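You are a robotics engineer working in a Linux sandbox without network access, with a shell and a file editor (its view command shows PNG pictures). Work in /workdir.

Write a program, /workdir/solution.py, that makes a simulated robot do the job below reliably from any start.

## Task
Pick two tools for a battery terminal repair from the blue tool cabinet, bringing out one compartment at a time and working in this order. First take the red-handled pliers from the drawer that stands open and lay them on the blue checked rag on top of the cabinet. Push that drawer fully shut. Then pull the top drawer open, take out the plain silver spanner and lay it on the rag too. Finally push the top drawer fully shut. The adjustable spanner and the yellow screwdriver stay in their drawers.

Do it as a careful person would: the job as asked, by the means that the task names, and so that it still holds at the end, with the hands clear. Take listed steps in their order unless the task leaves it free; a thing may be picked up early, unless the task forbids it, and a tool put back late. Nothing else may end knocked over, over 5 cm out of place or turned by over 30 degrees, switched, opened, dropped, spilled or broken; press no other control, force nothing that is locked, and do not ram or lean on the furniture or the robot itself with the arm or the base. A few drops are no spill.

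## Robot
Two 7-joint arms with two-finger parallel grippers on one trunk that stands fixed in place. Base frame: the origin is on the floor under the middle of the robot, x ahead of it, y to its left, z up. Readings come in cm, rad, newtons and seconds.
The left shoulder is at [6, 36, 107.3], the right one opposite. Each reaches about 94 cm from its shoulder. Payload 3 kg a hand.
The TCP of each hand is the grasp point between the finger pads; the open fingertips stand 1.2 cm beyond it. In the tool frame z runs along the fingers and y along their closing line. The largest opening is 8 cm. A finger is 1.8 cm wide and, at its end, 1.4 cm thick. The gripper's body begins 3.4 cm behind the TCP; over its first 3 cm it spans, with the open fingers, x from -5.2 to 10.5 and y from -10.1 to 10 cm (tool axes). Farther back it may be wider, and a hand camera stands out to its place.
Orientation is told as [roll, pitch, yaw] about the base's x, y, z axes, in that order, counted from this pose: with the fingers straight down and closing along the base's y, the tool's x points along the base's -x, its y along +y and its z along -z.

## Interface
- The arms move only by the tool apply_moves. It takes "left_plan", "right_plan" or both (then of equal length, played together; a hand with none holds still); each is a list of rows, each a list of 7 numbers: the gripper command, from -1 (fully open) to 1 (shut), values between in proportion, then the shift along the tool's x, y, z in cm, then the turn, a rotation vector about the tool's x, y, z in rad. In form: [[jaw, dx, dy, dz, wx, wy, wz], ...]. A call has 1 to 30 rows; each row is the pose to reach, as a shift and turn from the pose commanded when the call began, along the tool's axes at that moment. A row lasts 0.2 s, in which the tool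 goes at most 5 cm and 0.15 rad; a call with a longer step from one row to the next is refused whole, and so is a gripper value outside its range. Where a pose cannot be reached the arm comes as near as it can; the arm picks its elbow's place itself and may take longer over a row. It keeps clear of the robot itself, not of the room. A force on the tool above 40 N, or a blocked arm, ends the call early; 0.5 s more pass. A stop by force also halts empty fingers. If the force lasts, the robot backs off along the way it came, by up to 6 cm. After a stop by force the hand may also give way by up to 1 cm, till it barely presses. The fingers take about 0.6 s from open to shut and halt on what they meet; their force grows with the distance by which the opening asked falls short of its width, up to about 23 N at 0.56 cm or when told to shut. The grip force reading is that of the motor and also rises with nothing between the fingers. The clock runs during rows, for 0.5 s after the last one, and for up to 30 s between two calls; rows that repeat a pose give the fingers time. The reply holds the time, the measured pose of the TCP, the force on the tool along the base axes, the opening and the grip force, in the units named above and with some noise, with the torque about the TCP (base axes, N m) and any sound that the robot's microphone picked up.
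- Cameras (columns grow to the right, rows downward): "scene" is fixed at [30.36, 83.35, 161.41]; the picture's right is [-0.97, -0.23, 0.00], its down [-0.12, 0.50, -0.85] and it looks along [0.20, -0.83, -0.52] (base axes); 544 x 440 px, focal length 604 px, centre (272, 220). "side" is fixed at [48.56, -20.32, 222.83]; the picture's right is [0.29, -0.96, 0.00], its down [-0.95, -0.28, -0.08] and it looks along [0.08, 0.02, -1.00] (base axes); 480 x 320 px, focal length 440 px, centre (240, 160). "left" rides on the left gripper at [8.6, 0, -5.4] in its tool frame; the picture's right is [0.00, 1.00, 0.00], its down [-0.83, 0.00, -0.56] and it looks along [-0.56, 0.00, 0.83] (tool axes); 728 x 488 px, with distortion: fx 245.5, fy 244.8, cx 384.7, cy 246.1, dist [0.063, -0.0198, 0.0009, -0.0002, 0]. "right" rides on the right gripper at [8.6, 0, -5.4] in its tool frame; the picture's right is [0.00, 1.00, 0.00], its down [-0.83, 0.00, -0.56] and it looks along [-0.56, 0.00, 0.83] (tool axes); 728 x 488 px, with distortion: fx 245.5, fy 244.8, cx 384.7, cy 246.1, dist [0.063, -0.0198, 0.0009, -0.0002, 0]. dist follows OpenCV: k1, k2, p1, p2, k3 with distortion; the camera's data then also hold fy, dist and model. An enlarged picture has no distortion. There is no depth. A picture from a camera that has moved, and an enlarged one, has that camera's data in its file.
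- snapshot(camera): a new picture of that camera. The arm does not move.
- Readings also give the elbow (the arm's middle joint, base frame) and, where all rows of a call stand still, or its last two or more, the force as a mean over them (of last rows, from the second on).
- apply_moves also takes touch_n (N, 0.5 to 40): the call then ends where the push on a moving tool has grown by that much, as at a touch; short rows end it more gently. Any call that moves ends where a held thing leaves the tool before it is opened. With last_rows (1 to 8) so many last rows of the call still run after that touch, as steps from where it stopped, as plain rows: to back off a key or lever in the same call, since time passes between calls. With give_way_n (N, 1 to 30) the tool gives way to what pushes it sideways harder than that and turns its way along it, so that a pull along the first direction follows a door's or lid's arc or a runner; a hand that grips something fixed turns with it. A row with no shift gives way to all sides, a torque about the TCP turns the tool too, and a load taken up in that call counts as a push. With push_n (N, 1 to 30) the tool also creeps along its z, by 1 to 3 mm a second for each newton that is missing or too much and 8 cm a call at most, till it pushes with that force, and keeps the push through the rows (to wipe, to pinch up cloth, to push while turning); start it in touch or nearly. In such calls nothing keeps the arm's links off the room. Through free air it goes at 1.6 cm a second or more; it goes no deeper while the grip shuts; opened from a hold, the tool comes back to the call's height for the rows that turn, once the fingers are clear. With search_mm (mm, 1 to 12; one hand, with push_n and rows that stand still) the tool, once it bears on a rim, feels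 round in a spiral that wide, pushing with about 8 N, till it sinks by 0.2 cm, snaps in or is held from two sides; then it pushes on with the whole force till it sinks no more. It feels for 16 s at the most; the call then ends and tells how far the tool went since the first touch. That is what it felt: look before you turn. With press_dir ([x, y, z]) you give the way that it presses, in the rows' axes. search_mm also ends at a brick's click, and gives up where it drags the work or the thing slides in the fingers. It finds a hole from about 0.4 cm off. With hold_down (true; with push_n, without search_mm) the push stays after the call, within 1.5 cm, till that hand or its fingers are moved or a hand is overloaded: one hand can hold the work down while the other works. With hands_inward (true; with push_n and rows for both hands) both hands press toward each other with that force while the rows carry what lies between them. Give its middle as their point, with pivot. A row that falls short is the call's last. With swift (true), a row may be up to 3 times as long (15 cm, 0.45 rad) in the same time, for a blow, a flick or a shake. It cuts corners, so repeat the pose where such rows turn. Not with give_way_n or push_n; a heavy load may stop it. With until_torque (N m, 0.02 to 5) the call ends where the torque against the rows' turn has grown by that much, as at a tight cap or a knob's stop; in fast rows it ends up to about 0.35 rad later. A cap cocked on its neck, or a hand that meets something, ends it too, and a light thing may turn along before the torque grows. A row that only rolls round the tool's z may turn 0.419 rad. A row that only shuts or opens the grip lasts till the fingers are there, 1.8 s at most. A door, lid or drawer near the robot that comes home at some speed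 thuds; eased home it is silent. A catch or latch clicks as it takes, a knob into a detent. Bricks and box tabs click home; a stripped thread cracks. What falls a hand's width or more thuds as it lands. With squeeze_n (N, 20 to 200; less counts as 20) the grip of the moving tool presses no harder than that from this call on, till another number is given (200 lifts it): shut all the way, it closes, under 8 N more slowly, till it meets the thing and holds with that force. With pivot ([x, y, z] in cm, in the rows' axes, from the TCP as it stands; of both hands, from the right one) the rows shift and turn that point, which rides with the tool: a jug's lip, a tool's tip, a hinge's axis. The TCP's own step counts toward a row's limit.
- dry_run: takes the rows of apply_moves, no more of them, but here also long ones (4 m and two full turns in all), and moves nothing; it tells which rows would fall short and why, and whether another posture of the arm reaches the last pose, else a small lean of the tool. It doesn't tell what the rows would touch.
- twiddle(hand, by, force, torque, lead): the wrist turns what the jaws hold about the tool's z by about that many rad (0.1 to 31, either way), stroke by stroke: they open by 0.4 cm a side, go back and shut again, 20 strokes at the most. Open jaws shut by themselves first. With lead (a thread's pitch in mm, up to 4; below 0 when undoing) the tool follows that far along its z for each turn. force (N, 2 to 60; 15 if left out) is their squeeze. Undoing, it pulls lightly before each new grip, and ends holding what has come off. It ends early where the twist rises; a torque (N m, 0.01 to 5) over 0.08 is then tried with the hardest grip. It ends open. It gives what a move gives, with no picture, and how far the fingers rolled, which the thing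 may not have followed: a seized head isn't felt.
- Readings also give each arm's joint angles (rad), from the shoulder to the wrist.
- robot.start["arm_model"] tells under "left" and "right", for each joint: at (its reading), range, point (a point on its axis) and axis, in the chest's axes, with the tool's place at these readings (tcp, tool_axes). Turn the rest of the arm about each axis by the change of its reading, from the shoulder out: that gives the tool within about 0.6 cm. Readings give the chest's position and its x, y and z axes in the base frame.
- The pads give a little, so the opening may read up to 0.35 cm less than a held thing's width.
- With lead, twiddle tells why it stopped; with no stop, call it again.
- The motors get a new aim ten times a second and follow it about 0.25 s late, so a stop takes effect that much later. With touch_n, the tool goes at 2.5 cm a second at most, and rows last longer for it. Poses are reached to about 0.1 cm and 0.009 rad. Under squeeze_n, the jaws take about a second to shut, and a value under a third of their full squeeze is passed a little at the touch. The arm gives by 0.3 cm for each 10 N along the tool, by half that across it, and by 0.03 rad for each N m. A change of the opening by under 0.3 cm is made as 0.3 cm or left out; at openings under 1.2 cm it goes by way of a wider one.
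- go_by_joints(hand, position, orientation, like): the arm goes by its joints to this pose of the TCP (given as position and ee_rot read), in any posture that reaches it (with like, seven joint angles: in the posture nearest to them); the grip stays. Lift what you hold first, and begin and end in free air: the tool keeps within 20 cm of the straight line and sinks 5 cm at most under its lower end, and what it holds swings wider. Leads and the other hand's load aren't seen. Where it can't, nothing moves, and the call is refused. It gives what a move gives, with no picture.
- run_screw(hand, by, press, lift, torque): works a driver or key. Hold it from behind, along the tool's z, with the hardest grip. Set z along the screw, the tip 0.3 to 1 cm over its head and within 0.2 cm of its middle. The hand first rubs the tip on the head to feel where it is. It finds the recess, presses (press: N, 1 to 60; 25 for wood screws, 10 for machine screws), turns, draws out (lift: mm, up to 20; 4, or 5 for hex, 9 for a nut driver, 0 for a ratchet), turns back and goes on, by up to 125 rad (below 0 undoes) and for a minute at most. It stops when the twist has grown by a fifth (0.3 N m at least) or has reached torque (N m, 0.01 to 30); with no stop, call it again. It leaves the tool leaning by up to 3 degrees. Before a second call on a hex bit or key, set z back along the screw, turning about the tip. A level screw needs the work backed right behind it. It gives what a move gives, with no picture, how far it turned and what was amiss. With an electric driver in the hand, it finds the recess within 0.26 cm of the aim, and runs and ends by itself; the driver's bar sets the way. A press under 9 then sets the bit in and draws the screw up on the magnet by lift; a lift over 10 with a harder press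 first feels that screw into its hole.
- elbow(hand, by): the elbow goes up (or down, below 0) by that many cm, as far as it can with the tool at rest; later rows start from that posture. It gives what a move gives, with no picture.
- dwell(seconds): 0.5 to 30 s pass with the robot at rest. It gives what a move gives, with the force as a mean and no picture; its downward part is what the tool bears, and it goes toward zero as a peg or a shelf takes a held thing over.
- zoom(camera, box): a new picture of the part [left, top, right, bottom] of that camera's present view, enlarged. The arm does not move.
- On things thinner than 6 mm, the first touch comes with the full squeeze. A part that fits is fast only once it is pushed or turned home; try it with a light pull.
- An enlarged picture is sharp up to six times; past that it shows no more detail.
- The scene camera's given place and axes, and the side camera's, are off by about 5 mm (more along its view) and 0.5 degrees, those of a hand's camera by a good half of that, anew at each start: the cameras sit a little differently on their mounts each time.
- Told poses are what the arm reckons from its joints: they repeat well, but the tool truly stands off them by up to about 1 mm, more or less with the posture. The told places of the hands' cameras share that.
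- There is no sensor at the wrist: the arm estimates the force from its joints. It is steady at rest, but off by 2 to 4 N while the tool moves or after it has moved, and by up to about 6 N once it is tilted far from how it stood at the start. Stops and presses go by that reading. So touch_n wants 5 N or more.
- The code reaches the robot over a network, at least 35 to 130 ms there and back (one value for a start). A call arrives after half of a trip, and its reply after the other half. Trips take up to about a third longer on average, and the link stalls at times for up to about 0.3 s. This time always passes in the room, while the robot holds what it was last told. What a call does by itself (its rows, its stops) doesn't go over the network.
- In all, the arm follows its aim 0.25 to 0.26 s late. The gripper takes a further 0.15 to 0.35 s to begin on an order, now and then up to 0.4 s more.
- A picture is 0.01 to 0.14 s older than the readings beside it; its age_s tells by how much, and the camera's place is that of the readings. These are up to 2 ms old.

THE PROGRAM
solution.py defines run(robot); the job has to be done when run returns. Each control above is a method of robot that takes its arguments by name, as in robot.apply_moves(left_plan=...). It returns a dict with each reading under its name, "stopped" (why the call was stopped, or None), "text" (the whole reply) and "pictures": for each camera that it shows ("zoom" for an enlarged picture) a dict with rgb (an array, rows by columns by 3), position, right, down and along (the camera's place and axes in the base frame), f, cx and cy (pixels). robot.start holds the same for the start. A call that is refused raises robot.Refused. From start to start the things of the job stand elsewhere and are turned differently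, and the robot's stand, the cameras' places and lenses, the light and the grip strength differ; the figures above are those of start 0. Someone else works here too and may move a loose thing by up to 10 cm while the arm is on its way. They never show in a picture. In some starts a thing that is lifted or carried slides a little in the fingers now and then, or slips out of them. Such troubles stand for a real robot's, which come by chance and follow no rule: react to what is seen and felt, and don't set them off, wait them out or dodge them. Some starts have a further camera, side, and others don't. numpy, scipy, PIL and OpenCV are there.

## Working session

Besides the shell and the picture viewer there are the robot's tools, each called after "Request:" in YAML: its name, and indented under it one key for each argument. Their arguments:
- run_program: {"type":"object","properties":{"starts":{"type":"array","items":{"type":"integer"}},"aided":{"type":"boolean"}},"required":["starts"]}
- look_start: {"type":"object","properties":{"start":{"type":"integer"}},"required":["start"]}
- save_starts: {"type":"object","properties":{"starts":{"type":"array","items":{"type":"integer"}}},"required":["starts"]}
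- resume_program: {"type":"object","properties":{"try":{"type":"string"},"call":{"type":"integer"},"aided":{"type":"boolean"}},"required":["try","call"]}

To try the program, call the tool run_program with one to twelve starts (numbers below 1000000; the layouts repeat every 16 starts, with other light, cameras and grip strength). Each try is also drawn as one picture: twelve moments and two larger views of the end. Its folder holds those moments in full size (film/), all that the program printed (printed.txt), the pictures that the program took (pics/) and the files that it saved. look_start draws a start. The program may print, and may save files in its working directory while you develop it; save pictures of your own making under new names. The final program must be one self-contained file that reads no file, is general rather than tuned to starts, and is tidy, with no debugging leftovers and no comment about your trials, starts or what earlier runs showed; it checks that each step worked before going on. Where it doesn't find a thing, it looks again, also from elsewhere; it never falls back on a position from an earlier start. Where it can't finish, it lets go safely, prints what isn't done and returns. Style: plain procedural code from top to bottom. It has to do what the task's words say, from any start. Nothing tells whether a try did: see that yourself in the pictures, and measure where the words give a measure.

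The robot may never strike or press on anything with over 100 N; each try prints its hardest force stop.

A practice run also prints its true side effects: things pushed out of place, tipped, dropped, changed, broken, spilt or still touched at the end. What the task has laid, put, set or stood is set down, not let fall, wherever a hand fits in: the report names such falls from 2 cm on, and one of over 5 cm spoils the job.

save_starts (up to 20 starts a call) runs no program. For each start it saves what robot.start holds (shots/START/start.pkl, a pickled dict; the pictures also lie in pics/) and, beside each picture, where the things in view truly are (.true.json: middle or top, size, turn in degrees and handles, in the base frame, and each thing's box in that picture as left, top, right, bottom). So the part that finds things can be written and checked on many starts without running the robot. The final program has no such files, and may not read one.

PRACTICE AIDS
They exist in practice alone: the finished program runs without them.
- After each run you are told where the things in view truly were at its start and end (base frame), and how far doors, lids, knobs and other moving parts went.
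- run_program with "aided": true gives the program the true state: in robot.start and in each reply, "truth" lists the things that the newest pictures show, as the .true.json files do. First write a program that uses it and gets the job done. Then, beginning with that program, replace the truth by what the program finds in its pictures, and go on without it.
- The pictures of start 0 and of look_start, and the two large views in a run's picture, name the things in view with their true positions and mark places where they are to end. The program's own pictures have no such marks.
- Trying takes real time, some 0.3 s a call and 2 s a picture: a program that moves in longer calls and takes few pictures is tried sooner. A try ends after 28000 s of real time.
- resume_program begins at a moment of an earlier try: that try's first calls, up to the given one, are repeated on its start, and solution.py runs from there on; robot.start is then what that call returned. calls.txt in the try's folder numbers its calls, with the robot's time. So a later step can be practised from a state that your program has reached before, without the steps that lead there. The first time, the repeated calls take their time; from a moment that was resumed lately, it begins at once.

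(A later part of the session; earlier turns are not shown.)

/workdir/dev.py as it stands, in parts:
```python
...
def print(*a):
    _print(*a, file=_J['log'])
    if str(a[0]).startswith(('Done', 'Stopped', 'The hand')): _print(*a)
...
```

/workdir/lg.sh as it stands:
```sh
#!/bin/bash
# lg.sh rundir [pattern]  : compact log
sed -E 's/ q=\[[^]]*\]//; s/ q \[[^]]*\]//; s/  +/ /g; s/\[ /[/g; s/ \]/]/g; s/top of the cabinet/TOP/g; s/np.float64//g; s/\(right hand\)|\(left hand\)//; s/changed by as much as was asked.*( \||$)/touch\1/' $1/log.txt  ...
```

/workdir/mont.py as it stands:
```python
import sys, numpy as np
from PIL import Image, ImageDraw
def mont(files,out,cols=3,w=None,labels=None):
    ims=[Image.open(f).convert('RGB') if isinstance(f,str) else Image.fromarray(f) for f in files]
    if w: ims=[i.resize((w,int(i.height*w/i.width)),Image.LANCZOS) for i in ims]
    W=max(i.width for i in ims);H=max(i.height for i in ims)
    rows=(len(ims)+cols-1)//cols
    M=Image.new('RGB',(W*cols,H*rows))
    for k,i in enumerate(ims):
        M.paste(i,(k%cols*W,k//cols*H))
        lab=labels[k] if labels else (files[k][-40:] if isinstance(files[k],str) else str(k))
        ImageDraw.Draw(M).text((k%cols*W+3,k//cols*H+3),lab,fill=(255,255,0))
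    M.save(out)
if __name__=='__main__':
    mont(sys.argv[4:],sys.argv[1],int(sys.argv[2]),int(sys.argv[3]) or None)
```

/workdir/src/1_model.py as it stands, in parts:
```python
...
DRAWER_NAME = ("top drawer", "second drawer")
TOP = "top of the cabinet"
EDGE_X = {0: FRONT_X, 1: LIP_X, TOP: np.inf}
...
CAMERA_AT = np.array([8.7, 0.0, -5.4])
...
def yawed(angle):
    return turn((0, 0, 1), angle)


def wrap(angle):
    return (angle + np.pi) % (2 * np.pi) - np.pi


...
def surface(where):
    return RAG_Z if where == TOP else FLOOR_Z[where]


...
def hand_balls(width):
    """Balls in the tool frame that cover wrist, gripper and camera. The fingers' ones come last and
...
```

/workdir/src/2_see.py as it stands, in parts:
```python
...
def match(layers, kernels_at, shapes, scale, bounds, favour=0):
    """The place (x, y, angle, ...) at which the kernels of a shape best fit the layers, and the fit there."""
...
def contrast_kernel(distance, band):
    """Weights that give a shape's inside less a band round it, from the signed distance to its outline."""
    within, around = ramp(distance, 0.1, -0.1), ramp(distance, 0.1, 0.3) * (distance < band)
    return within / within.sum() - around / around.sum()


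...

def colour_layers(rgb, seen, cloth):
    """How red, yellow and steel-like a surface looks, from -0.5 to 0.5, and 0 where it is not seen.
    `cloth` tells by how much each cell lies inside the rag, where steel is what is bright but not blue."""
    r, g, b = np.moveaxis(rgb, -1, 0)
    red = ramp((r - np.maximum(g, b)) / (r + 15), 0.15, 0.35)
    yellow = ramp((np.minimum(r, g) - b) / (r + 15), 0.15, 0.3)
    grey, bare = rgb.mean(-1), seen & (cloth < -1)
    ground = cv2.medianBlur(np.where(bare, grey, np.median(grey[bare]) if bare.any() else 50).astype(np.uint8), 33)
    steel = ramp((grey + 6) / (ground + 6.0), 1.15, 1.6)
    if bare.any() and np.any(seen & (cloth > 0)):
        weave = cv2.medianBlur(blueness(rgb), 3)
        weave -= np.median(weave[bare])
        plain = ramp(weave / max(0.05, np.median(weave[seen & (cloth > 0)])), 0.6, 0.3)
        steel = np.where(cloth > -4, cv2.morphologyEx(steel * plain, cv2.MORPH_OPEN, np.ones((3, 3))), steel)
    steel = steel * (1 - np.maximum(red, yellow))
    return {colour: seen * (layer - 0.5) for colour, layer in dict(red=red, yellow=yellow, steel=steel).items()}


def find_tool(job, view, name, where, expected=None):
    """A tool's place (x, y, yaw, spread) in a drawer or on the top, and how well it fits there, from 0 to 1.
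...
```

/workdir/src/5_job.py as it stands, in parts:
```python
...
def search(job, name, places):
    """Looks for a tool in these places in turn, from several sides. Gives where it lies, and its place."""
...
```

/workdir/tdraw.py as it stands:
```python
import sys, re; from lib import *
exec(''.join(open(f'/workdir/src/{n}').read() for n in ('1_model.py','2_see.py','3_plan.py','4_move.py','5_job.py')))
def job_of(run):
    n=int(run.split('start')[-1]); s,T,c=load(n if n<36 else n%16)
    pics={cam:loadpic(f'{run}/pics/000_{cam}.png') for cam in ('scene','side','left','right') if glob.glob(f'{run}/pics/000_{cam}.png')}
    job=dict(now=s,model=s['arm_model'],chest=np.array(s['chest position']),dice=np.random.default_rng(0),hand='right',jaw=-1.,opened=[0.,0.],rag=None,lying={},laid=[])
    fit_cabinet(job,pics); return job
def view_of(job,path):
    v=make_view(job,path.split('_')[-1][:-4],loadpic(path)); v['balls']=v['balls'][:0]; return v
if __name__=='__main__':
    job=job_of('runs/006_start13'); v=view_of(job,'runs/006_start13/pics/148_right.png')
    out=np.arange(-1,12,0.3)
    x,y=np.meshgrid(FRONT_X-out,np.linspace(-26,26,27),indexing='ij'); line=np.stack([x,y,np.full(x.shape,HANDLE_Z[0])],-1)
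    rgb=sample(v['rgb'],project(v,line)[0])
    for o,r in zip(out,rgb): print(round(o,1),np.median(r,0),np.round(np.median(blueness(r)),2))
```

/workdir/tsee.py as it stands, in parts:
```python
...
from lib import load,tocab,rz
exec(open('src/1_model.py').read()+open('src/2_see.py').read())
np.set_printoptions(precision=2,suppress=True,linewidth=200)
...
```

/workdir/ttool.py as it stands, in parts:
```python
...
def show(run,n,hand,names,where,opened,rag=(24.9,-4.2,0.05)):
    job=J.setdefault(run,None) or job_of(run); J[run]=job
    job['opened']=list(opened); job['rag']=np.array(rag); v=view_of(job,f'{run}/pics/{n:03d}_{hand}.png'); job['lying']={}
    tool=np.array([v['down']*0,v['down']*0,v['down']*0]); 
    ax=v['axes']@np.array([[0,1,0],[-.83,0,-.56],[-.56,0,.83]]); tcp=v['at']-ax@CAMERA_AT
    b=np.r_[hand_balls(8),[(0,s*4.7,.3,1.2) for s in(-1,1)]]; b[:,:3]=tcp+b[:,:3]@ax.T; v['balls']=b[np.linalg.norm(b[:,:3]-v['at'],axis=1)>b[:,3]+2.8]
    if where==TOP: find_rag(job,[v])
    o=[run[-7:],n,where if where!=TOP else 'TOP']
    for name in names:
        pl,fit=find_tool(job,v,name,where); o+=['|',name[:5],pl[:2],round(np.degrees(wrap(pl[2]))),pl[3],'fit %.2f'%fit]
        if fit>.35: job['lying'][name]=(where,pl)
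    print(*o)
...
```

Request:
run_program:
  starts: [112,113,114,118,120,126,122,123]
  aided: true

```text
start 112: the program ran to its end; ended at 419 s after 186 calls; force stops 0; side effects: none; picture: runs/010_start112/film.png
truly, at the start (base frame, cm): pliers middle [52.6, -6.2, 73.7], turned 158.0 degrees; blue checked rag middle [84.2, -22.2, 96.3], its own corners [[71.1, -10.5, 96.3], [72.3, -34.4, 96.3], [96.4, -33.4, 96.3], [95.3, -9.5, 96.3]], 100% lying open; second tool cabinet drawer middle [45.2, -18.0, 75.5], slid to 30.0 (shut 0.0, open 37.5); top tool cabinet drawer middle [75.2, -18.0, 86.3], slid to 0.0 (shut 0.0, open 37.5)
truly, at the end (base frame, cm): pliers middle [85.0, -26.5, 97.1], turned -178.0 degrees; blue checked rag middle [84.3, -22.1, 96.3], its own corners [[71.4, -10.6, 96.3], [72.4, -34.2, 96.3], [96.5, -33.4, 96.3], [95.5, -9.6, 96.3]], 100% lying open; second tool cabinet drawer middle [75.2, -18.0, 75.5], slid to -0.0 (shut 0.0, open 37.5); top tool cabinet drawer middle [75.2, -18.0, 86.3], slid to -0.0 (shut 0.0, open 37.5); spanner middle [84.3, -18.4, 96.8], turned -177.0 degrees
truly, parts that move: second tool cabinet drawer slides from 0 (shut) to 375 (open) mm: 300 at the start, -0 to 300 on the way, -0 at the end; top tool cabinet drawer slides from 0 (shut) to 375 (open) mm: 0 at the start, 0 to 370.8 on the way, -0 at the end; digital scale tare button slides from 0 (shut) to 2 (open) mm: -0 at the start, -0 to -0 on the way, -0 at the end; third tool cabinet drawer slides from 0 (shut) to 375 (open) mm: 0 at the start, 0 to 0 on the way, 0 at the end; fourth tool cabinet drawer slides from 0 (shut) to 375 (open) mm: 0 at the start, 0 to 0 on the way, 0 at the end
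Done: the pliers and the spanner lie on the rag and both drawers are shut.

start 113: the program ran to its end; ended at 429 s after 187 calls; force stops 0; side effects: none; picture: runs/010_start113/film.png
truly, at the start (base frame, cm): pliers middle [64.4, 1.8, 73.7], turned -135.0 degrees; blue checked rag middle [94.2, -17.2, 96.3], its own corners [[81.1, -5.5, 96.3], [82.3, -29.4, 96.3], [106.4, -28.4, 96.3], [105.3, -4.5, 96.3]], 100% lying open; second tool cabinet drawer middle [55.3, -13.0, 75.5], slid to 30.0 (shut 0.0, open 37.5); top tool cabinet drawer middle [85.3, -13.0, 86.3], slid to 0.0 (shut 0.0, open 37.5); adjustable spanner middle [61.1, -26.9, 73.7], turned -88.0 degrees
truly, at the end (base frame, cm): pliers middle [94.6, -21.5, 97.1], turned 180.0 degrees; blue checked rag middle [94.2, -17.2, 96.3], its own corners [[81.3, -5.4, 96.3], [82.2, -29.3, 96.3], [106.3, -28.6, 96.3], [105.4, -4.7, 96.3]], 100% lying open; second tool cabinet drawer middle [85.3, -13.0, 75.5], slid to -0.0 (shut 0.0, open 37.5); top tool cabinet drawer middle [85.3, -13.0, 86.3], slid to -0.0 (shut 0.0, open 37.5); spanner middle [90.4, -13.5, 96.8], turned -176.0 degrees
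truly, parts that move: second tool cabinet drawer slides from 0 (shut) to 375 (open) mm: 300 at the start, -0 to 370.5 on the way, -0 at the end; top tool cabinet drawer slides from 0 (shut) to 375 (open) mm: 0 at the start, 0 to 375 on the way, -0 at the end; digital scale tare button slides from 0 (shut) to 2 (open) mm: -0 at the start, -0 to -0 on the way, -0 at the end; third tool cabinet drawer slides from 0 (shut) to 375 (open) mm: 0 at the start, 0 to 0 on the way, 0 at the end; fourth tool cabinet drawer slides from 0 (shut) to 375 (open) mm: 0 at the start, 0 to 0 on the way, 0 at the end
Done: the pliers and the spanner lie on the rag and both drawers are shut.

start 114: the program ran to its end; ended at 608 s after 248 calls; force stops 0; side effects: none; picture: runs/010_start114/film.png
truly, at the start (base frame, cm): pliers middle [46.1, 15.0, 73.7], turned 136.0 degrees; blue checked rag middle [84.2, -12.2, 96.3], its own corners [[71.1, -0.5, 96.3], [72.3, -24.4, 96.3], [96.5, -23.4, 96.3], [95.3, 0.5, 96.3]], 100% lying open; second tool cabinet drawer middle [45.3, -8.0, 75.5], slid to 30.0 (shut 0.0, open 37.5); top tool cabinet drawer middle [75.3, -8.0, 86.3], slid to 0.0 (shut 0.0, open 37.5)
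truly, at the end (base frame, cm): pliers middle [84.1, -16.6, 97.1], turned -176.0 degrees; blue checked rag middle [84.2, -12.2, 96.3], its own corners [[71.1, -0.5, 96.3], [72.4, -24.4, 96.3], [96.5, -23.4, 96.3], [95.3, 0.5, 96.3]], 100% lying open; second tool cabinet drawer middle [75.3, -8.0, 75.5], slid to -0.0 (shut 0.0, open 37.5); top tool cabinet drawer middle [75.3, -8.0, 86.3], slid to -0.0 (shut 0.0, open 37.5); spanner middle [84.2, -8.2, 96.8], turned 3.0 degrees
truly, parts that move: second tool cabinet drawer slides from 0 (shut) to 375 (open) mm: 300 at the start, -0 to 373.1 on the way, -0 at the end; top tool cabinet drawer slides from 0 (shut) to 375 (open) mm: 0 at the start, 0 to 371.2 on the way, -0 at the end; third tool cabinet drawer slides from 0 (shut) to 375 (open) mm: 0 at the start, 0 to 0 on the way, 0 at the end; digital scale tare button slides from 0 (shut) to 2 (open) mm: -0 at the start, -0 to -0 on the way, -0 at the end; fourth tool cabinet drawer slides from 0 (shut) to 375 (open) mm: 0 at the start, 0 to 0 on the way, 0 at the end
Done: the pliers and the spanner lie on the rag and both drawers are shut.

start 118: the program ran to its end; ended at 527 s after 213 calls; force stops 0; side effects: none; picture: runs/010_start118/film.png
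truly, at the start (base frame, cm): pliers middle [52.8, 4.8, 73.7], turned 42.0 degrees; blue checked rag middle [89.2, -17.2, 96.3], its own corners [[76.1, -5.5, 96.3], [77.3, -29.4, 96.3], [101.4, -28.4, 96.3], [100.3, -4.5, 96.3]], 100% lying open; second tool cabinet drawer middle [50.3, -13.0, 75.5], slid to 30.0 (shut 0.0, open 37.5); top tool cabinet drawer middle [80.3, -13.0, 86.3], slid to 0.0 (shut 0.0, open 37.5); adjustable spanner middle [56.1, -26.9, 73.7], turned -88.0 degrees
truly, at the end (base frame, cm): pliers middle [87.4, -23.4, 97.1], turned -178.0 degrees; blue checked rag middle [89.2, -17.2, 96.3], its own corners [[76.1, -5.5, 96.3], [77.4, -29.4, 96.3], [101.5, -28.3, 96.3], [100.3, -4.5, 96.3]], 100% lying open; second tool cabinet drawer middle [80.3, -13.0, 75.5], slid to -0.0 (shut 0.0, open 37.5); top tool cabinet drawer middle [80.3, -13.0, 86.3], slid to -0.0 (shut 0.0, open 37.5); spanner middle [84.5, -13.4, 96.8], turned -176.0 degrees
truly, parts that move: second tool cabinet drawer slides from 0 (shut) to 375 (open) mm: 300 at the start, -0 to 300 on the way, -0 at the end; top tool cabinet drawer slides from 0 (shut) to 375 (open) mm: 0 at the start, 0 to 375 on the way, -0 at the end; third tool cabinet drawer slides from 0 (shut) to 375 (open) mm: 0 at the start, 0 to 0 on the way, 0 at the end; fourth tool cabinet drawer slides from 0 (shut) to 375 (open) mm: 0 at the start, 0 to 0 on the way, 0 at the end; digital scale tare button slides from 0 (shut) to 2 (open) mm: -0 at the start, -0 to -0 on the way, -0 at the end
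Done: the pliers and the spanner lie on the rag and both drawers are shut.

start 120: the program ran to its end; ended at 410 s after 175 calls; force stops 0; side effects: none; picture: runs/010_start120/film.png
truly, at the start (base frame, cm): pliers middle [52.1, 5.8, 73.7], turned -16.0 degrees; blue checked rag middle [84.2, -12.2, 96.3], its own corners [[71.1, -0.5, 96.3], [72.3, -24.4, 96.3], [96.5, -23.4, 96.3], [95.3, 0.5, 96.3]], 100% lying open; second tool cabinet drawer middle [45.3, -8.0, 75.5], slid to 30.0 (shut 0.0, open 37.5); top tool cabinet drawer middle [75.3, -8.0, 86.3], slid to 0.0 (shut 0.0, open 37.5)
truly, at the end (base frame, cm): pliers middle [84.3, -18.1, 97.1], turned 2.0 degrees; blue checked rag middle [84.2, -12.2, 96.3], its own corners [[71.1, -0.5, 96.3], [72.3, -24.4, 96.3], [96.4, -23.4, 96.3], [95.3, 0.5, 96.3]], 100% lying open; second tool cabinet drawer middle [75.3, -8.0, 75.5], slid to -0.0 (shut 0.0, open 37.5); top tool cabinet drawer middle [75.3, -8.0, 86.3], slid to -0.0 (shut 0.0, open 37.5); spanner middle [83.5, -8.5, 96.8], turned -177.0 degrees
truly, parts that move: second tool cabinet drawer slides from 0 (shut) to 375 (open) mm: 300 at the start, -0 to 300 on the way, -0 at the end; top tool cabinet drawer slides from 0 (shut) to 375 (open) mm: 0 at the start, 0 to 370.1 on the way, -0 at the end; third tool cabinet drawer slides from 0 (shut) to 375 (open) mm: 0 at the start, 0 to 0 on the way, 0 at the end; fourth tool cabinet drawer slides from 0 (shut) to 375 (open) mm: 0 at the start, 0 to 0 on the way, 0 at the end; digital scale tare button slides from 0 (shut) to 2 (open) mm: -0 at the start, -0 to -0 on the way, -0 at the end
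Done: the pliers and the spanner lie on the rag and both drawers are shut.

start 126: the program ran to its end; ended at 447 s after 178 calls; force stops 0; side effects: none; picture: runs/010_start126/film.png
truly, at the start (base frame, cm): pliers middle [44.6, 36.1, 73.7], turned 104.0 degrees; blue checked rag middle [82.3, 58.0, 96.3], its own corners [[64.8, 57.0, 96.3], [82.5, 41.0, 96.3], [98.9, 58.8, 96.3], [81.2, 74.8, 96.3]], 100% lying open; second tool cabinet drawer middle [51.8, 33.4, 75.5], slid to 30.0 (shut 0.0, open 37.5); top tool cabinet drawer middle [73.0, 54.6, 86.3], slid to 0.0 (shut 0.0, open 37.5)
truly, at the end (base frame, cm): pliers middle [77.7, 61.5, 97.1], turned -132.0 degrees; blue checked rag middle [82.3, 58.0, 96.3], its own corners [[64.8, 57.0, 96.3], [82.6, 41.0, 96.3], [98.8, 58.7, 96.3], [81.2, 74.8, 96.3]], 100% lying open; second tool cabinet drawer middle [73.0, 54.6, 75.5], slid to -0.0 (shut 0.0, open 37.5); top tool cabinet drawer middle [73.0, 54.6, 86.3], slid to -0.0 (shut 0.0, open 37.5); spanner middle [85.0, 54.8, 96.8], turned -132.0 degrees
truly, parts that move: second tool cabinet drawer slides from 0 (shut) to 375 (open) mm: 300 at the start, -0 to 362.7 on the way, -0 at the end; top tool cabinet drawer slides from 0 (shut) to 375 (open) mm: 0 at the start, 0 to 370.8 on the way, -0 at the end; third tool cabinet drawer slides from 0 (shut) to 375 (open) mm: 0 at the start, 0 to 0 on the way, 0 at the end; fourth tool cabinet drawer slides from 0 (shut) to 375 (open) mm: 0 at the start, 0 to 0 on the way, 0 at the end
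Done: the pliers and the spanner lie on the rag and both drawers are shut.

start 122: the program ran to its end; ended at 835 s after 297 calls; force stops 0; side effects: none; picture: runs/010_start122/film.png
truly, at the start (base frame, cm): pliers middle [57.7, 9.0, 73.7], turned 116.0 degrees; blue checked rag middle [94.2, -12.2, 96.3], its own corners [[81.1, -0.5, 96.3], [82.3, -24.4, 96.3], [106.4, -23.4, 96.3], [105.3, 0.5, 96.3]], 100% lying open; second tool cabinet drawer middle [55.3, -8.0, 75.5], slid to 30.0 (shut 0.0, open 37.5); top tool cabinet drawer middle [85.3, -8.0, 86.3], slid to 0.0 (shut 0.0, open 37.5)
truly, at the end (base frame, cm): pliers middle [92.3, -17.9, 97.1], turned -179.0 degrees; blue checked rag middle [94.1, -12.1, 96.3], its own corners [[81.1, -0.4, 96.3], [82.2, -24.3, 96.3], [106.3, -23.4, 96.3], [105.3, 0.5, 96.3]], 100% lying open; second tool cabinet drawer middle [85.3, -8.0, 75.5], slid to -0.0 (shut 0.0, open 37.5); top tool cabinet drawer middle [85.3, -8.0, 86.3], slid to -0.0 (shut 0.0, open 37.5); spanner middle [89.5, -8.4, 96.8], turned -176.0 degrees
truly, parts that move: second tool cabinet drawer slides from 0 (shut) to 375 (open) mm: 300 at the start, 0 to 374.1 on the way, -0 at the end; top tool cabinet drawer slides from 0 (shut) to 375 (open) mm: 0 at the start, 0 to 370.4 on the way, -0 at the end; third tool cabinet drawer slides from 0 (shut) to 375 (open) mm: 0 at the start, 0 to 0 on the way, 0 at the end; digital scale tare button slides from 0 (shut) to 2 (open) mm: -0 at the start, -0 to -0 on the way, -0 at the end; fourth tool cabinet drawer slides from 0 (shut) to 375 (open) mm: 0 at the start, 0 to 0 on the way, 0 at the end
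Done: the pliers and the spanner lie on the rag and both drawers are shut.

start 123: the program ran to its end; ended at 381 s after 166 calls; force stops 0; side effects: spanner was let fall 3 cm into its place; picture: runs/010_start123/film.png
truly, at the start (base frame, cm): pliers middle [53.2, 8.1, 73.7], turned 150.0 degrees; blue checked rag middle [84.2, -12.2, 96.3], its own corners [[71.1, -0.5, 96.3], [72.3, -24.4, 96.3], [96.5, -23.4, 96.3], [95.3, 0.5, 96.3]], 100% lying open; second tool cabinet drawer middle [45.3, -8.0, 75.5], slid to 30.0 (shut 0.0, open 37.5); top tool cabinet drawer middle [75.3, -8.0, 86.3], slid to 0.0 (shut 0.0, open 37.5); adjustable spanner middle [51.1, -21.9, 73.7], turned -88.0 degrees
truly, at the end (base frame, cm): pliers middle [84.9, -16.5, 97.1], turned -179.0 degrees; blue checked rag middle [84.2, -12.2, 96.3], its own corners [[71.1, -0.5, 96.3], [72.4, -24.4, 96.3], [96.4, -23.4, 96.3], [95.3, 0.5, 96.3]], 100% lying open; second tool cabinet drawer middle [75.3, -8.0, 75.5], slid to -0.0 (shut 0.0, open 37.5); top tool cabinet drawer middle [38.3, -8.0, 86.3], slid to 36.92 (shut 0.0, open 37.5); spanner middle [69.1, -11.0, 97.1], turned -179.0 degrees; flat screwdriver middle [34.3, 5.9, 85.3], turned -95.0 degrees
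truly, parts that move: second tool cabinet drawer slides from 0 (shut) to 375 (open) mm: 300 at the start, -0 to 300 on the way, -0 at the end; top tool cabinet drawer slides from 0 (shut) to 375 (open) mm: 0 at the start, 0 to 369.2 on the way, 369.2 at the end; third tool cabinet drawer slides from 0 (shut) to 375 (open) mm: 0 at the start, 0 to 0 on the way, 0 at the end; fourth tool cabinet drawer slides from 0 (shut) to 375 (open) mm: 0 at the start, 0 to 0 on the way, 0 at the end; digital scale tare button slides from 0 (shut) to 2 (open) mm: -0 at the start, -0 to -0 on the way, -0 at the end
Stopped, since the spanner could not be laid on the rag. Not done: lay the spanner on the rag; shut the top drawer; check the tools on the rag.
```

```bash
cd /workdir && cp -r runs/010_start123 runs/010_start122 keep/; for k in 112 113 114 118 120 126 122 123; do echo == $k; W=170 ./lg.sh runs/010_start$k | grep -A1 -E "^DROP" | grep -v "^--" | tr '\n' ' ' | sed -E 's/#[0-9]+ ap[0-9]+ t=[0-9]+ p=[^|]*//g'; echo;  W=170 ./lg.sh runs/010_start$k | grep -A3 "^DROP" | grep "ap6" | sed -E 's/.*\|//'; done; W=200 ./lg.sh runs/010_start123 | sed -n '/LAY_ON_RAG ..spanner/,$p' | sed -n '/^DROP/,$p' | head -70
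```

```text
== 112
DROP at 3.5  | plie [4.16 2.99 100.8] y-177 t3 DROP at 6.8  | span [6.9 -8.8 100.4] y-177 t1 
 plie [4.76 4.49 97.7] y172 t5
 #21 ap6 t=58 p=[3.52 2.17 101.26] F=[0. 0. -1.] w=0.00 g=31 
 span [7.5 -10.3 97.1] y-170 t2
 #134 ap6 t=304 p=[6.83 -8.73 101.41] F=[-1. 1. -3.] w=0.00 g=27 
== 113
DROP at 4.9  | plie [4.96 3.47 100.8] y-177 t0 DROP at 5.1  | span [5.34 -8.83 100.4] y-177 t1 
 plie [6.46 3.17 97.3] y-173 t2
 #36 ap6 t=90 p=[4.88 2.72 101.48] F=[0. 1. 1.] w=0.00 g=28 
 span [5.44 -8.83 97.2] y-178 t3
 #123 ap6 t=288 p=[5.05 -8.74 101.55] F=[1. 1. 1.] w=0.00 g=28 
== 114
DROP at 1.5  | plie [2.76 7.96 100.5] y3 t4 DROP at 10.1  | span [9.86 -0.43 100.3] y3 t1 
 plie [-7.34 -2.54 73.8] y137 t10; sec=30.01; top=-0.00
 #23 ap6 t=64 p=[1.51 8.72 101.47] F=[-1. 0. 1.] w=0.00 g=19 
 span [9.96 -0.33 97.] y4 t2
 #176 ap6 t=452 p=[10.14 -0.55 101.53] F=[-1. 0. 0.] w=0.00 g=19 
== 118
DROP at 3.1  | plie [2.64 6.76 100.6] y3 t2 DROP at 2.4  | span [4.83 -1.35 100.3] y-177 t1 
 plie [-14.76 5.19 73.7] y-44 t179
 #43 ap6 t=115 p=[3.08 7.61 101.39] F=[-0. 0. 2.] w=0.00 g=18 
 span [4.93 -0.85 97.2] y-176 t3
 #150 ap6 t=382 p=[2.33 -1.37 101.43] F=[1. 1. 1.] w=0.00 g=17 
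== 120
DROP at 8.9  | plie [9.07 0.72 100.6] y3 t1 DROP at 10.8  | span [12.87 -1.28 100.3] y-177 t1 
 plie [9.67 0.72 97.3] y1 t3
 #21 ap6 t=59 p=[9.02 1.56 101.29] F=[-1. -0. 1.] w=0.00 g=17 
 span [12.87 -1.38 96.6] y-177 t2
 #110 ap6 t=264 p=[10.75 -1.3 101.39] F=[-1. -1. 0.] w=0.00 g=19 
== 126
DROP at 4.2  | plie [3.92 4.14 100.8] y4 t1 DROP at 10.0  | span [9.5 -9.65 100.4] y-176 t1 
 plie [-17.93 -0.32 73.8] y-185 t9; sec=36.27; top=-0.00
 #54 ap6 t=148 p=[4.21 4.88 101.4] F=[-0. 0. 1.] w=0.00 g=31 
 span [9.86 -9.72 97.1] y-177 t1
 #128 ap6 t=334 p=[9.95 -9.51 101.55] F=[-0. -0. 0.] w=0.00 g=19 
== 122
DROP at 4.8  | plie [4.86 -1.88 100.8] y-177 t179 DROP at 5.8  | span [7.96 -4.38 100.3] y-177 t1 
 plie [6.66 -2.88 97.3] y-175 t178
 #157 ap6 t=520 p=[4.83 -1.05 101.55] F=[-0. 0. 1.] w=0.00 g=22 
 span [8.66 -4.48 97.1] y-173 t1
 #248 ap6 t=726 p=[5.73 -4.25 101.54] F=[-3. 1. 1.] w=0.00 g=23 
== 123
DROP at 8.8  | plie [8.99 2.46 100.8] y-176 t1 DROP at 7.7  | span [9.62 -3.04 100.4] y-176 t1 
 plie [9.2 2.36 97.3] y-176 t2
 #23 ap6 t=63 p=[8.92 1.78 101.46] F=[-2. -0. 1.] w=0.00 g=22 
 span [10.02 -3.13 97.1] y-179 t1
 #120 ap6 t=278 p=[7.72 -2.98 101.48] F=[-2. -0. 2.] w=0.00 g=30 
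DROP at 7.7
 #118 ap10 t=272 p=[7.71 -2.98 101.52] F=[-2. 0. 1.] w=1.32 g=43 | span [9.62 -3.04 100.4] y-176 t1
 #119 ap6 t=275 p=[7.72 -2.98 101.48] F=[-2. -0. 2.] w=7.96 g=0 | span [10.02 -3.13 97.1] y-179 t1
 #120 ap6 t=278 p=[7.72 -2.98 101.48] F=[-2. -0. 2.] w=0.00 g=30 
WITHDRAW []
 #121 ap5 t=280 p=[6.34 -3.07 105.27] F=[-2. 1. 0.] w=0.00 g=30 {'touch_n': 15} 
LOOK [0, 0]
 choose cost 0.0 {} goal at [-12.98 -0. 111.27] z [-0.06 -0. -1.] (0.2s)
 #122 go t=283 p=[2.94 -2.1 105.94] F=[0. -1. 1.] w=0.00 g=30 dq=0.01 
 #123 go t=285 p=[-0.8 -1.24 107.14] F=[0. 1. 2.] w=0.00 g=31 dq=0.11 
 #124 go t=286 p=[-4.73 -0.55 108.42] F=[1. -1. 1.] w=0.00 g=30 dq=0.19 
 #125 go t=288 p=[-8.82 -0.1 109.9] F=[2. -1. 1.] w=0.00 g=31 dq=0.05 
 #126 go t=290 p=[-12.95 0.01 111.34] F=[1. 1. 1.] w=0.00 g=31 dq=0.02 
 #127 ap6 t=292 p=[-12.95 0.03 111.3] F=[0. -0. 1.] w=7.96 g=0 
 #128 snapshot {'camera': 'right'}
 measure_drawer (0, None) (0.0s)
 find_tool screwdriver in 0: [-24.96 14.15] y-94 s0.00 fit 0.75 (0.6s)
 find_tool spanner in 0: [-27.96 8.4] y89 s0.00 fit 0.44 (0.3s)
 choose NONE (0.0s)
 choose NONE (0.0s)
LOOK [0, 0]
 choose cost 0.0 {} goal at [-12.98 -0. 111.27] z [-0.06 -0. -1.] (0.2s)
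 #129 ap6 t=297 p=[-12.95 0.03 111.3] F=[0. -0. 1.] w=7.96 g=0 
 #130 snapshot {'camera': 'right'}
 measure_drawer (0, None) (0.0s)
 find_tool screwdriver in 0: [-24.96 14.15] y-94 s0.00 fit 0.75 (0.7s)
 find_tool spanner in 0: [-27.96 8.4] y89 s0.00 fit 0.44 (0.4s)
 choose NONE (0.0s)
 choose NONE (0.0s)
LOOK [0, 0]
 choose cost 0.0 {} goal at [-12.98 -0. 111.27] z [-0.06 -0. -1.] (0.1s)
 #131 ap6 t=301 p=[-12.95 0.03 111.3] F=[0. -0. 1.] w=7.96 g=0 
 #132 snapshot {'camera': 'right'}
 measure_drawer (0, None) (0.0s)
 find_tool screwdriver in 0: [-24.96 14.15] y-94 s0.00 fit 0.75 (0.7s)
 find_tool spanner in 0: [-27.96 8.4] y89 s0.00 fit 0.44 (0.4s)
 choose NONE (0.0s)
 choose NONE (0.0s)
LOOK [0, 0]
 choose cost 0.0 {} goal at [-12.98 -0. 111.27] z [-0.06 -0. -1.] (0.1s)
 #133 ap6 t=306 p=[-12.95 0.03 111.3] F=[0. -0. 1.] w=7.96 g=0 
 #134 snapshot {'camera': 'right'}
 measure_drawer (0, None) (0.0s)
 find_tool screwdriver in 0: [-24.96 14.15] y-94 s0.00 fit 0.74 (0.7s)
 find_tool spanner in 0: [-27.96 8.4] y89 s0.00 fit 0.44 (0.4s)
 choose NONE (0.0s)
 choose NONE (0.0s)
LOOK [0, 0]
 choose cost 0.0 {} goal at [-12.98 -0. 111.27] z [-0.06 -0. -1.] (0.2s)
 #135 ap6 t=310 p=[-12.95 0.03 111.3] F=[0. -0. 1.] w=7.96 g=0 
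 #136 snapshot {'camera': 'right'}
 measure_drawer (0, None) (0.0s)
 find_tool screwdriver in 0: [-24.96 14.15] y-94 s0.00 fit 0.75 (0.7s)
 find_tool spanner in 0: [-27.96 8.4] y89 s0.00 fit 0.44 (0.4s)
 choose NONE (0.0s)
 choose NONE (0.0s)
LOOK [0, 0]
 choose cost 0.0 {} goal at [-12.98 -0. 111.27] z [-0.06 -0. -1.] (0.1s)
 #137 ap6 t=315 p=[-12.95 0.03 111.3] F=[0. -0. 1.] w=7.96 g=0 
 #138 snapshot {'camera': 'right'}
 measure_drawer (0, None) (0.0s)
 find_tool screwdriver in 0: [-24.96 14.15] y-94 s0.00 fit 0.75 (0.7s)
 find_tool spanner in 0: [-27.96 8.4] y89 s0.00 fit 0.44 (0.3s)
 choose NONE (0.0s)
 choose NONE (0.0s)
LOOK [0, 0]
 choose cost 0.0 {} goal at [-12.98 -0. 111.27] z [-0.06 -0. -1.] (0.2s)
 #139 ap6 t=319 p=[-12.95 0.03 111.3] F=[0. -0. 1.] w=7.96 g=0 
 #140 snapshot {'camera': 'right'}
 measure_drawer (0, None) (0.0s)
```

```bash
cd /workdir && grep -h "in top of" runs/010_*/log.txt | sed -E 's/ +/ /g; s/top of the cabinet/TOP/; s/\([0-9.]+s\)//' | awk '{x=$5; gsub(/\[/,"",x); if (x=="") x=$6; if (x+0<16) print}' ; echo; grep -h "find_tool spanner in 0" runs/010_*/log.txt | sed -E 's/.*fit ([0-9.]+).*/\1/' | sort -n | uniq -c | head -30 | tr '\n' ' '; ls runs/010_start123/pics | grep png | tr '\n' ' '
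cat > tfalse.py <<'E'
from ttool import *
import ttool
def layer(run,n,hand,name,where,opened,out,beside=None):
    job=job_of(run); job['opened']=list(opened); job['rag']=np.array((24.9,-4.2,0.05)); v=view_of(job,f'{run}/pics/{n:03d}_{hand}.png'); job['lying']={}
    ax=v['axes']@np.array([[0,1,0],[-.83,0,-.56],[-.56,0,.83]]); tcp=v['at']-ax@CAMERA_AT
    b=np.r_[hand_balls(8),[(0,s*4.7,.3,1.2) for s in(-1,1)]]; b[:,:3]=tcp+b[:,:3]@ax.T; v['balls']=b[np.linalg.norm(b[:,:3]-v['at'],axis=1)>b[:,3]+2.8]
    if beside: job['lying'][beside]=(where,find_tool(job,v,beside,where)[0])
    g=find_tool.__globals__; old=g['colour_layers']; keep={}
    def spy(rgb,seen,cloth):
        r=old(rgb,seen,cloth); keep.update(rgb=rgb,seen=seen,**r); return r
    g['colour_layers']=spy; pl,fit=find_tool(job,v,name,where); g['colour_layers']=old
    print(run,n,pl,fit)
    im=np.concatenate([np.clip(keep['rgb']*1.5,0,255),np.repeat(((keep['steel']+.5)*255)[...,None],3,2)],1)[::-1,::-1]
    cv2.imwrite(out,cv2.resize(im[...,::-1].astype(np.uint8),None,fx=2,fy=2,interpolation=cv2.INTER_NEAREST))
E
```

```text
 find_tool pliers in TOP: [4.57 4. ] y170 s0.00 fit 0.60 
 find_tool pliers in TOP: [4.32 3.75] y174 s0.00 fit 0.58 
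 find_tool pliers in TOP: [4.32 4. ] y170 s0.00 fit 0.54 
 find_tool spanner in TOP: [ 7.32 -10. ] y9 s0.00 fit 0.52 
 find_tool spanner in TOP: [ 7.07 -10.25] y10 s0.00 fit 0.55 
 find_tool spanner in TOP: [ 7.32 -10.25] y-170 s0.00 fit 0.53 
 find_tool pliers in TOP: [6.57 2.5 ] y-174 s0.00 fit 0.66 
 find_tool pliers in TOP: [6.57 2.5 ] y-173 s0.00 fit 0.69 
 find_tool pliers in TOP: [6.57 2.5 ] y-172 s0.00 fit 0.70 
 find_tool spanner in TOP: [ 7.07 -8.75] y-178 s0.00 fit 0.44 
 find_tool spanner in TOP: [ 7.07 -8.5 ] y-179 s0.00 fit 0.45 
 find_tool spanner in TOP: [ 7.07 -8.5 ] y-179 s0.00 fit 0.37 
 find_tool spanner in TOP: [10.07 -0.5 ] y4 s0.00 fit 0.73 
 find_tool spanner in TOP: [10.07 -0.5 ] y4 s0.00 fit 0.71 
 find_tool spanner in TOP: [10.07 -0.5 ] y4 s0.00 fit 0.56 
 find_tool spanner in TOP: [10.82 -0.25] y-178 s0.00 fit 0.44 
 find_tool spanner in TOP: [10.32 -0.25] y-176 s0.00 fit 0.42 
 find_tool spanner in TOP: [10.07 -0.25] y-177 s0.00 fit 0.20 
 find_tool pliers in TOP: [9.82 1.5 ] y0 s0.00 fit 0.67 
 find_tool pliers in TOP: [9.82 1.5 ] y2 s0.00 fit 0.66 
 find_tool pliers in TOP: [9.82 1.5 ] y2 s0.00 fit 0.63 
 find_tool spanner in TOP: [13.57 -1.25] y-177 s0.00 fit 0.84 
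 find_tool spanner in TOP: [13.82 -1.25] y-177 s0.00 fit 0.78 
 find_tool spanner in TOP: [13.82 -1.25] y-178 s0.00 fit 0.46 
 find_tool pliers in TOP: [ 6.82 -1.75] y-176 s0.00 fit 0.67 
 find_tool pliers in TOP: [ 6.82 -2. ] y-174 s0.00 fit 0.70 
 find_tool pliers in TOP: [ 6.57 -2. ] y-175 s0.00 fit 0.71 
 find_tool spanner in TOP: [10.82 -4. ] y-174 s0.00 fit 0.66 
 find_tool spanner in TOP: [11.07 -4. ] y-174 s0.00 fit 0.66 
 find_tool spanner in TOP: [10.82 -4. ] y-174 s0.00 fit 0.49 
 find_tool pliers in TOP: [9.57 1.5 ] y-175 s0.00 fit 0.75 
 find_tool pliers in TOP: [9.57 1.5 ] y-175 s0.00 fit 0.78 
 find_tool pliers in TOP: [9.57 1.5 ] y-175 s0.00 fit 0.75 
 find_tool spanner in TOP: [10.82 -9.75] y-178 s0.00 fit 0.63 
 find_tool spanner in TOP: [11.07 -9.5 ] y-177 s0.00 fit 0.67 
 find_tool spanner in TOP: [10.82 -9.5 ] y-177 s0.00 fit 0.53 

      1 0.00       5 0.24       3 0.25       2 0.27       1 0.34       1 0.36       1 0.37       2 0.38       1 0.41      19 0.44       1 0.46       1 0.64       1 0.68       2 0.71       1 0.72       1 0.73       1 0.74       1 0.75       1 0.77       2 0.80       2 0.82       2 0.83       4 0.85       2 0.86       2 0.88       1 0.89       1 0.91       1 0.92       2 0.93 000_left.png 000_right.png 000_scene.png 000_side.png 005_right.png 014_right.png 017_right.png 043_right.png 053_right.png 059_right.png 062_right.png 084_right.png 102_right.png 122_right.png 126_right.png 131_right.png 137_right.png 139_right.png 161_right.png 163_right.png 165_right.png 168_right.png 170_right.png 172_right.png 174_right.png 177_right.png 179_right.png 181_right.png 183_right.png 186_right.png 188_right.png 190_right.png 192_right.png 195_right.png 197_right.png 199_right.png 201_right.png 
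```

```bash
cd /workdir && python3 -c "
from tfalse import *
layer('runs/010_start123',161,'right','spanner',0,(36.9,0),'tmp/a.png','screwdriver')
" && grep -h "find_tool spanner in 0" runs/010_*/log.txt | awk '{f=$(NF-1); if (f+0<0.6) print}' | uniq -c | cut -c1-120 && python3 mont.py tmp/m.png 1 940 tmp/a.png runs/010_start123/pics/161_right.png
```

```text
runs/010_start123 161 [-28.05   8.4    1.55   0.  ] 0.44455650448799133
      1   find_tool spanner in 0: [-15.21  10.9 ] y84 s0.00 fit 0.25 (0.4s)
      1   find_tool spanner in 0: [-19.95 -21.85] y-76 s0.00 fit 0.46 (0.3s)
      1   find_tool spanner in 0: [-28.23  -6.6 ] y-89 s0.00 fit 0.41 (0.4s)
      1   find_tool spanner in 0: [-29.73  -4.6 ] y88 s0.00 fit 0.34 (0.4s)
      1   find_tool spanner in 0: [-25.73  16.15] y89 s0.00 fit 0.24 (0.4s)
      1   find_tool spanner in 0: [-28.5  -6.6] y-90 s0.00 fit 0.38 (0.5s)
      1   find_tool spanner in 0: [-28.25  -6.35] y89 s0.00 fit 0.24 (0.4s)
      1   find_tool spanner in 0: [-30.75  -6.35] y-3 s0.00 fit 0.00 (0.3s)
      1   find_tool spanner in 0: [-27.25  16.15] y89 s0.00 fit 0.24 (0.3s)
      1   find_tool spanner in 0: [-28.59  -3.35] y-94 s0.00 fit 0.38 (0.3s)
      1   find_tool spanner in 0: [-30.34  -1.6 ] y-96 s0.00 fit 0.24 (0.5s)
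      1   find_tool spanner in 0: [-12.59  16.15] y83 s0.00 fit 0.25 (0.4s)
      1   find_tool spanner in 0: [-28.31  -6.85] y-91 s0.00 fit 0.36 (0.4s)
      1   find_tool spanner in 0: [-30.56  -7.85] y80 s0.00 fit 0.27 (0.4s)
      1   find_tool spanner in 0: [-4.06 17.65] y-103 s0.00 fit 0.24 (0.4s)
      1   find_tool spanner in 0: [ 0.   17.65] y-104 s0.00 fit 0.25 (0.4s)
      1   find_tool spanner in 0: [-27.96   8.4 ] y89 s0.00 fit 0.44 (0.3s)
      4   find_tool spanner in 0: [-27.96   8.4 ] y89 s0.00 fit 0.44 (0.4s)
      1   find_tool spanner in 0: [-27.96   8.4 ] y89 s0.00 fit 0.44 (0.3s)
      1   find_tool spanner in 0: [-27.96   8.4 ] y89 s0.00 fit 0.44 (0.4s)
      3   find_tool spanner in 0: [-27.96   8.4 ] y89 s0.00 fit 0.44 (0.3s)
      5   find_tool spanner in 0: [-27.96   8.4 ] y89 s0.00 fit 0.44 (0.4s)
      2   find_tool spanner in 0: [-27.96   8.4 ] y89 s0.00 fit 0.44 (0.3s)
      2   find_tool spanner in 0: [-27.96   8.4 ] y89 s0.00 fit 0.44 (0.4s)
      1   find_tool spanner in 0: [-20.92 -12.35] y-21 s0.00 fit 0.37 (0.3s)
      1   find_tool spanner in 0: [-19.19   3.65] y87 s0.00 fit 0.27 (0.3s)
```

View /workdir/tmp/m.png

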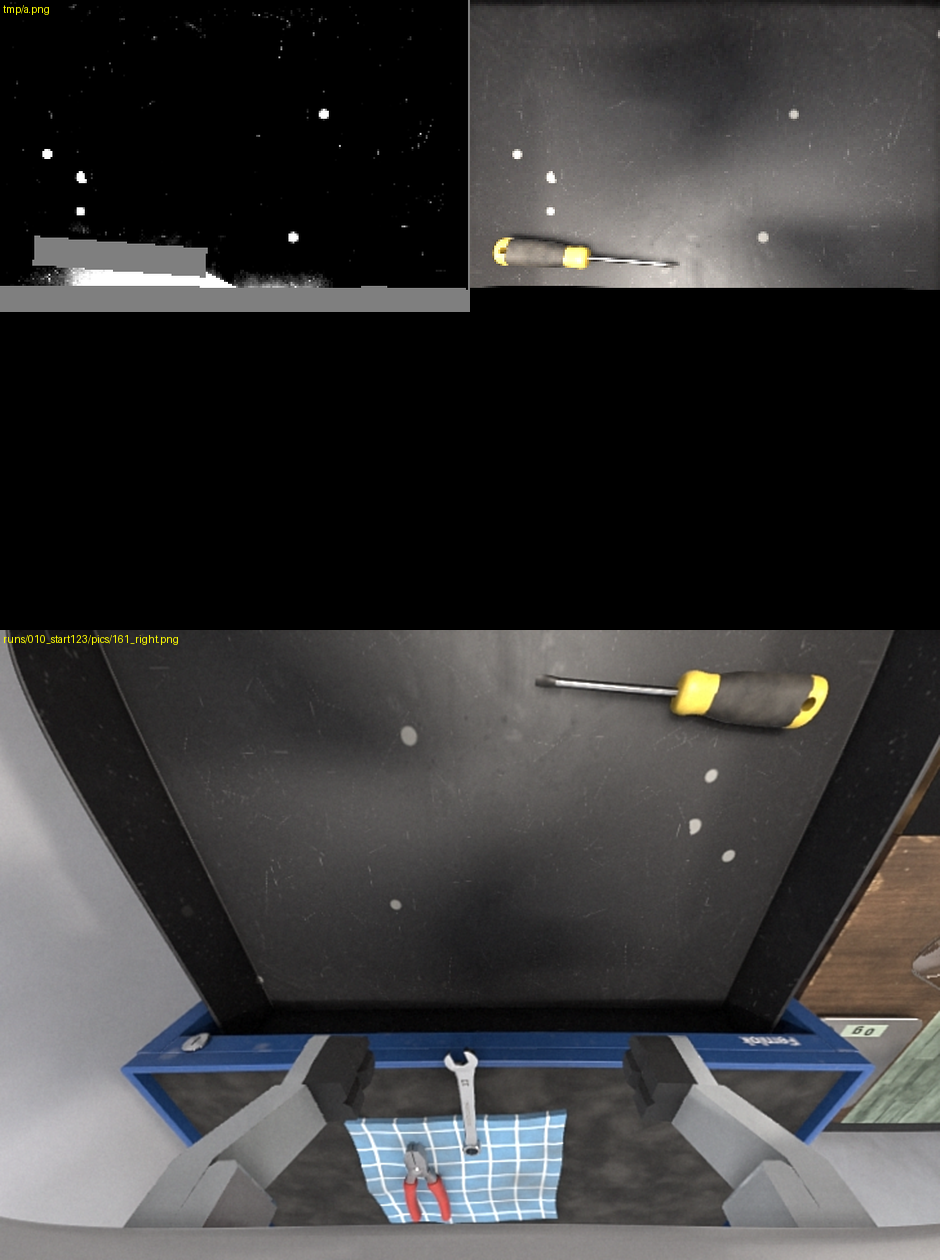

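```bash
cd /workdir && cat > tset.py <<'E'
"""offline check of find_tool over the logged pictures of aided runs: python3 tset.py name glob..."""
from tdraw import *
import os, pickle
def cases(run):
    pics=sorted(p for p in glob.glob(run+'/pics/*.png') if not os.path.basename(p).startswith('000')); k=-1; T={}; w=8; out=[]; rag=None; close=0
    for l in open(run+'/log.txt'):
        for m in re.finditer(r'(plie|span) \[([^\]]*)\] y(-?\d+) t(\d+)',l): T[m[1]]=np.r_[np.fromstring(m[2],sep=' '),np.radians(float(m[3])),float(m[4])]
        for m in re.finditer(r'(sec|top)=(-?[\d.]+)',l): T[m[1]]=float(m[2])
        m=re.search(r' w=([\d.]+)',l)
        if m: w=float(m[1])
        m=re.search(r'find_rag \(True, array\(\[([^\]]*)\]',l)
        if m: rag=np.fromstring(m[1],sep=',')
        if l.startswith('LOOK'): close=0
        if l.startswith('REACH'): close=1
        if re.search(r'#\d+ snapshot',l): k+=1; close+=close>0
        m=re.match(r' +find_tool (pliers|spanner) in (top of the cabinet|0|1):',l)
        if m and k<len(pics): out.append(dict(pic=pics[k],name=m[1],where=TOP if m[2][0]=='t' else int(m[2]),opened=[T['top'],T['sec']],w=w,rag=rag,T=dict(T),close=max(close-1,0)))
    return out
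def prepared(job,c):
    job['opened']=c['opened']; job['rag']=c['rag']; v=view_of(job,c['pic']); job['lying']={}
    ax=v['axes']@np.array([[0,1,0],[-.83,0,-.56],[-.56,0,.83]]); tcp=v['at']-ax@CAMERA_AT
    b=np.r_[hand_balls(c['w']),[(0,s*(c['w']/2+.7),.3,1.2) for s in(-1,1)]]; b[:,:3]=tcp+b[:,:3]@ax.T; v['balls']=b[np.linalg.norm(b[:,:3]-v['at'],axis=1)>b[:,3]+2.8]
    if c['where']==0:
        p,f=find_tool(job,v,'screwdriver',0)
        if f>.35: job['lying']['screwdriver']=(0,p)
    if c['where']==TOP and c['name']=='spanner':
        t=c['T']['plie']; job['lying']['pliers']=(TOP,np.r_[t[:2],t[3],0])
    return v
if __name__=='__main__':
    rows=[]
    for run in sum((sorted(glob.glob(g)) for g in sys.argv[2:]),[]):
        job=job_of(run); last=None
        for c in cases(run):
            if c['name']!=sys.argv[1]: continue
            t=c['T'].get(c['name'][:4]); there=t is not None and abs(t[2]-surface(c['where']))<2.5
            key=(c['where'],c['close'],None if t is None else tuple(t.round(0)))
            if key==last: continue
            last=key
            v=prepared(job,c); p,f=find_tool(job,v,c['name'],c['where'],t if c['close'] and there else None)
            e=((p[:2]-t[:2])@yawed(t[3])[:2,:2]).round(1) if there else None
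            rows.append((there,c['close'],c['where']==TOP,f,e,c['pic'][5:],t[:2].round(0) if there else p[:2].round(0), round(np.degrees(wrap(2*(p[2]-t[3]))/2)) if there else 0))
    print('absent',sorted((round(r[3],2) for r in rows if not r[0]),reverse=True))
    for close in (0,1,2):
      for top in (0,1):
        r=[r for r in rows if r[0] and r[1]==close and r[2]==top]
        if r: print('close',close,'top',top,len(r),'fits',np.round(sorted(x[3] for x in r)[:8],2),'median',np.round(np.median([x[3] for x in r]),2))
    for r in rows:
        if r[0] and (abs(r[4][0])>1.8 or abs(r[4][1])>1.3 or abs(r[7])>6): print('  off',r[1],r[2],'%.2f'%r[3],*r[4:])
E
(python3 tset.py spanner 'runs/009*' 'runs/010*' > tmp/before.txt &) ; sleep 4; python3 - <<'E'
def sub(f,a,b,n=1):
    s=open(f).read(); assert s.count(a)>=1,(f,a); open(f,'w').write(s.replace(a,b))
sub('src/2_see.py','''    ground = cv2.medianBlur(np.where(bare, grey, np.median(grey[bare]) if bare.any() else 50).astype(np.uint8), 33)
''','''    total, share = (cv2.GaussianBlur(np.float32(layer), (0, 0), 16) for layer in (grey * bare, bare))
    ground = cv2.medianBlur(np.where(bare, grey, (total + 50e-5) / (share + 1e-5)).astype(np.uint8), 33)
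''')
sub('src/2_see.py','return within / within.sum() - around / around.sum()','return 1.1 * within / within.sum() - 0.9 * around / around.sum()')
E
python3 tset.py spanner 'runs/009*' 'runs/010*' > tmp/after.txt; sleep 5; cat tmp/before.txt; echo; cat tmp/after.txt
```

```text
absent [0.44, 0.42, 0.41, 0.39, 0.38, 0.36, 0.35, 0.31, 0.27, 0.26, 0.25, 0.25, 0.25, 0.25, 0.24, 0.24, 0.23, 0.0]
close 0 top 0 33 fits [0.61 0.7  0.72 0.76 0.77 0.78 0.79 0.81] median 0.87
close 0 top 1 26 fits [0.44 0.45 0.53 0.64 0.66 0.69 0.74 0.76] median 0.78
close 1 top 0 33 fits [0.6  0.62 0.64 0.66 0.72 0.75 0.75 0.77] median 0.83
close 1 top 1 7 fits [0.42 0.46 0.56 0.63 0.64 0.68 0.77] median 0.63
close 2 top 0 33 fits [0.32 0.39 0.41 0.42 0.44 0.46 0.51 0.53] median 0.67
close 2 top 1 7 fits [0.21 0.4  0.42 0.44 0.52 0.52 0.57] median 0.44
  off 2 False 0.44 [-2.4  0.1] 009_start100/pics/193_right.png [-10. -23.] 0
  off 0 True 0.44 [-5.9 -0.2] 010_start118/pics/211_right.png [ 5. -1.] -2
  off 2 True 0.21 [-1.9 -0.2] 010_start118/pics/218_right.png [ 5. -1.] 0
  off 0 True 0.66 [-2.5 -0.4] 010_start122/pics/299_right.png [ 9. -4.] -1
  off 2 False 0.32 [-2.3 -0.2] 010_start126/pics/147_left.png [-22. -12.] -2

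absent [0.36, 0.33, 0.33, 0.29, 0.29, 0.24, 0.23, 0.23, 0.22, 0.22, 0.22, 0.22, 0.22, 0.21, 0.21, 0.18, 0.17, 0.0]
close 0 top 0 33 fits [0.58 0.69 0.73 0.74 0.74 0.78 0.79 0.8 ] median 0.87
close 0 top 1 26 fits [0.42 0.44 0.51 0.64 0.64 0.69 0.73 0.75] median 0.77
close 1 top 0 33 fits [0.58 0.59 0.62 0.64 0.66 0.72 0.72 0.75] median 0.82
close 1 top 1 7 fits [0.41 0.45 0.55 0.62 0.65 0.69 0.76] median 0.62
close 2 top 0 33 fits [0.37 0.4  0.41 0.42 0.43 0.44 0.45 0.49] median 0.7
close 2 top 1 7 fits [0.33 0.43 0.51 0.53 0.54 0.58 0.65] median 0.53
  off 2 False 0.44 [-2.4  0.1] 009_start100/pics/193_right.png [-10. -23.] 0
  off 0 True 0.64 [-2.5 -0.4] 010_start122/pics/299_right.png [ 9. -4.] -1
```

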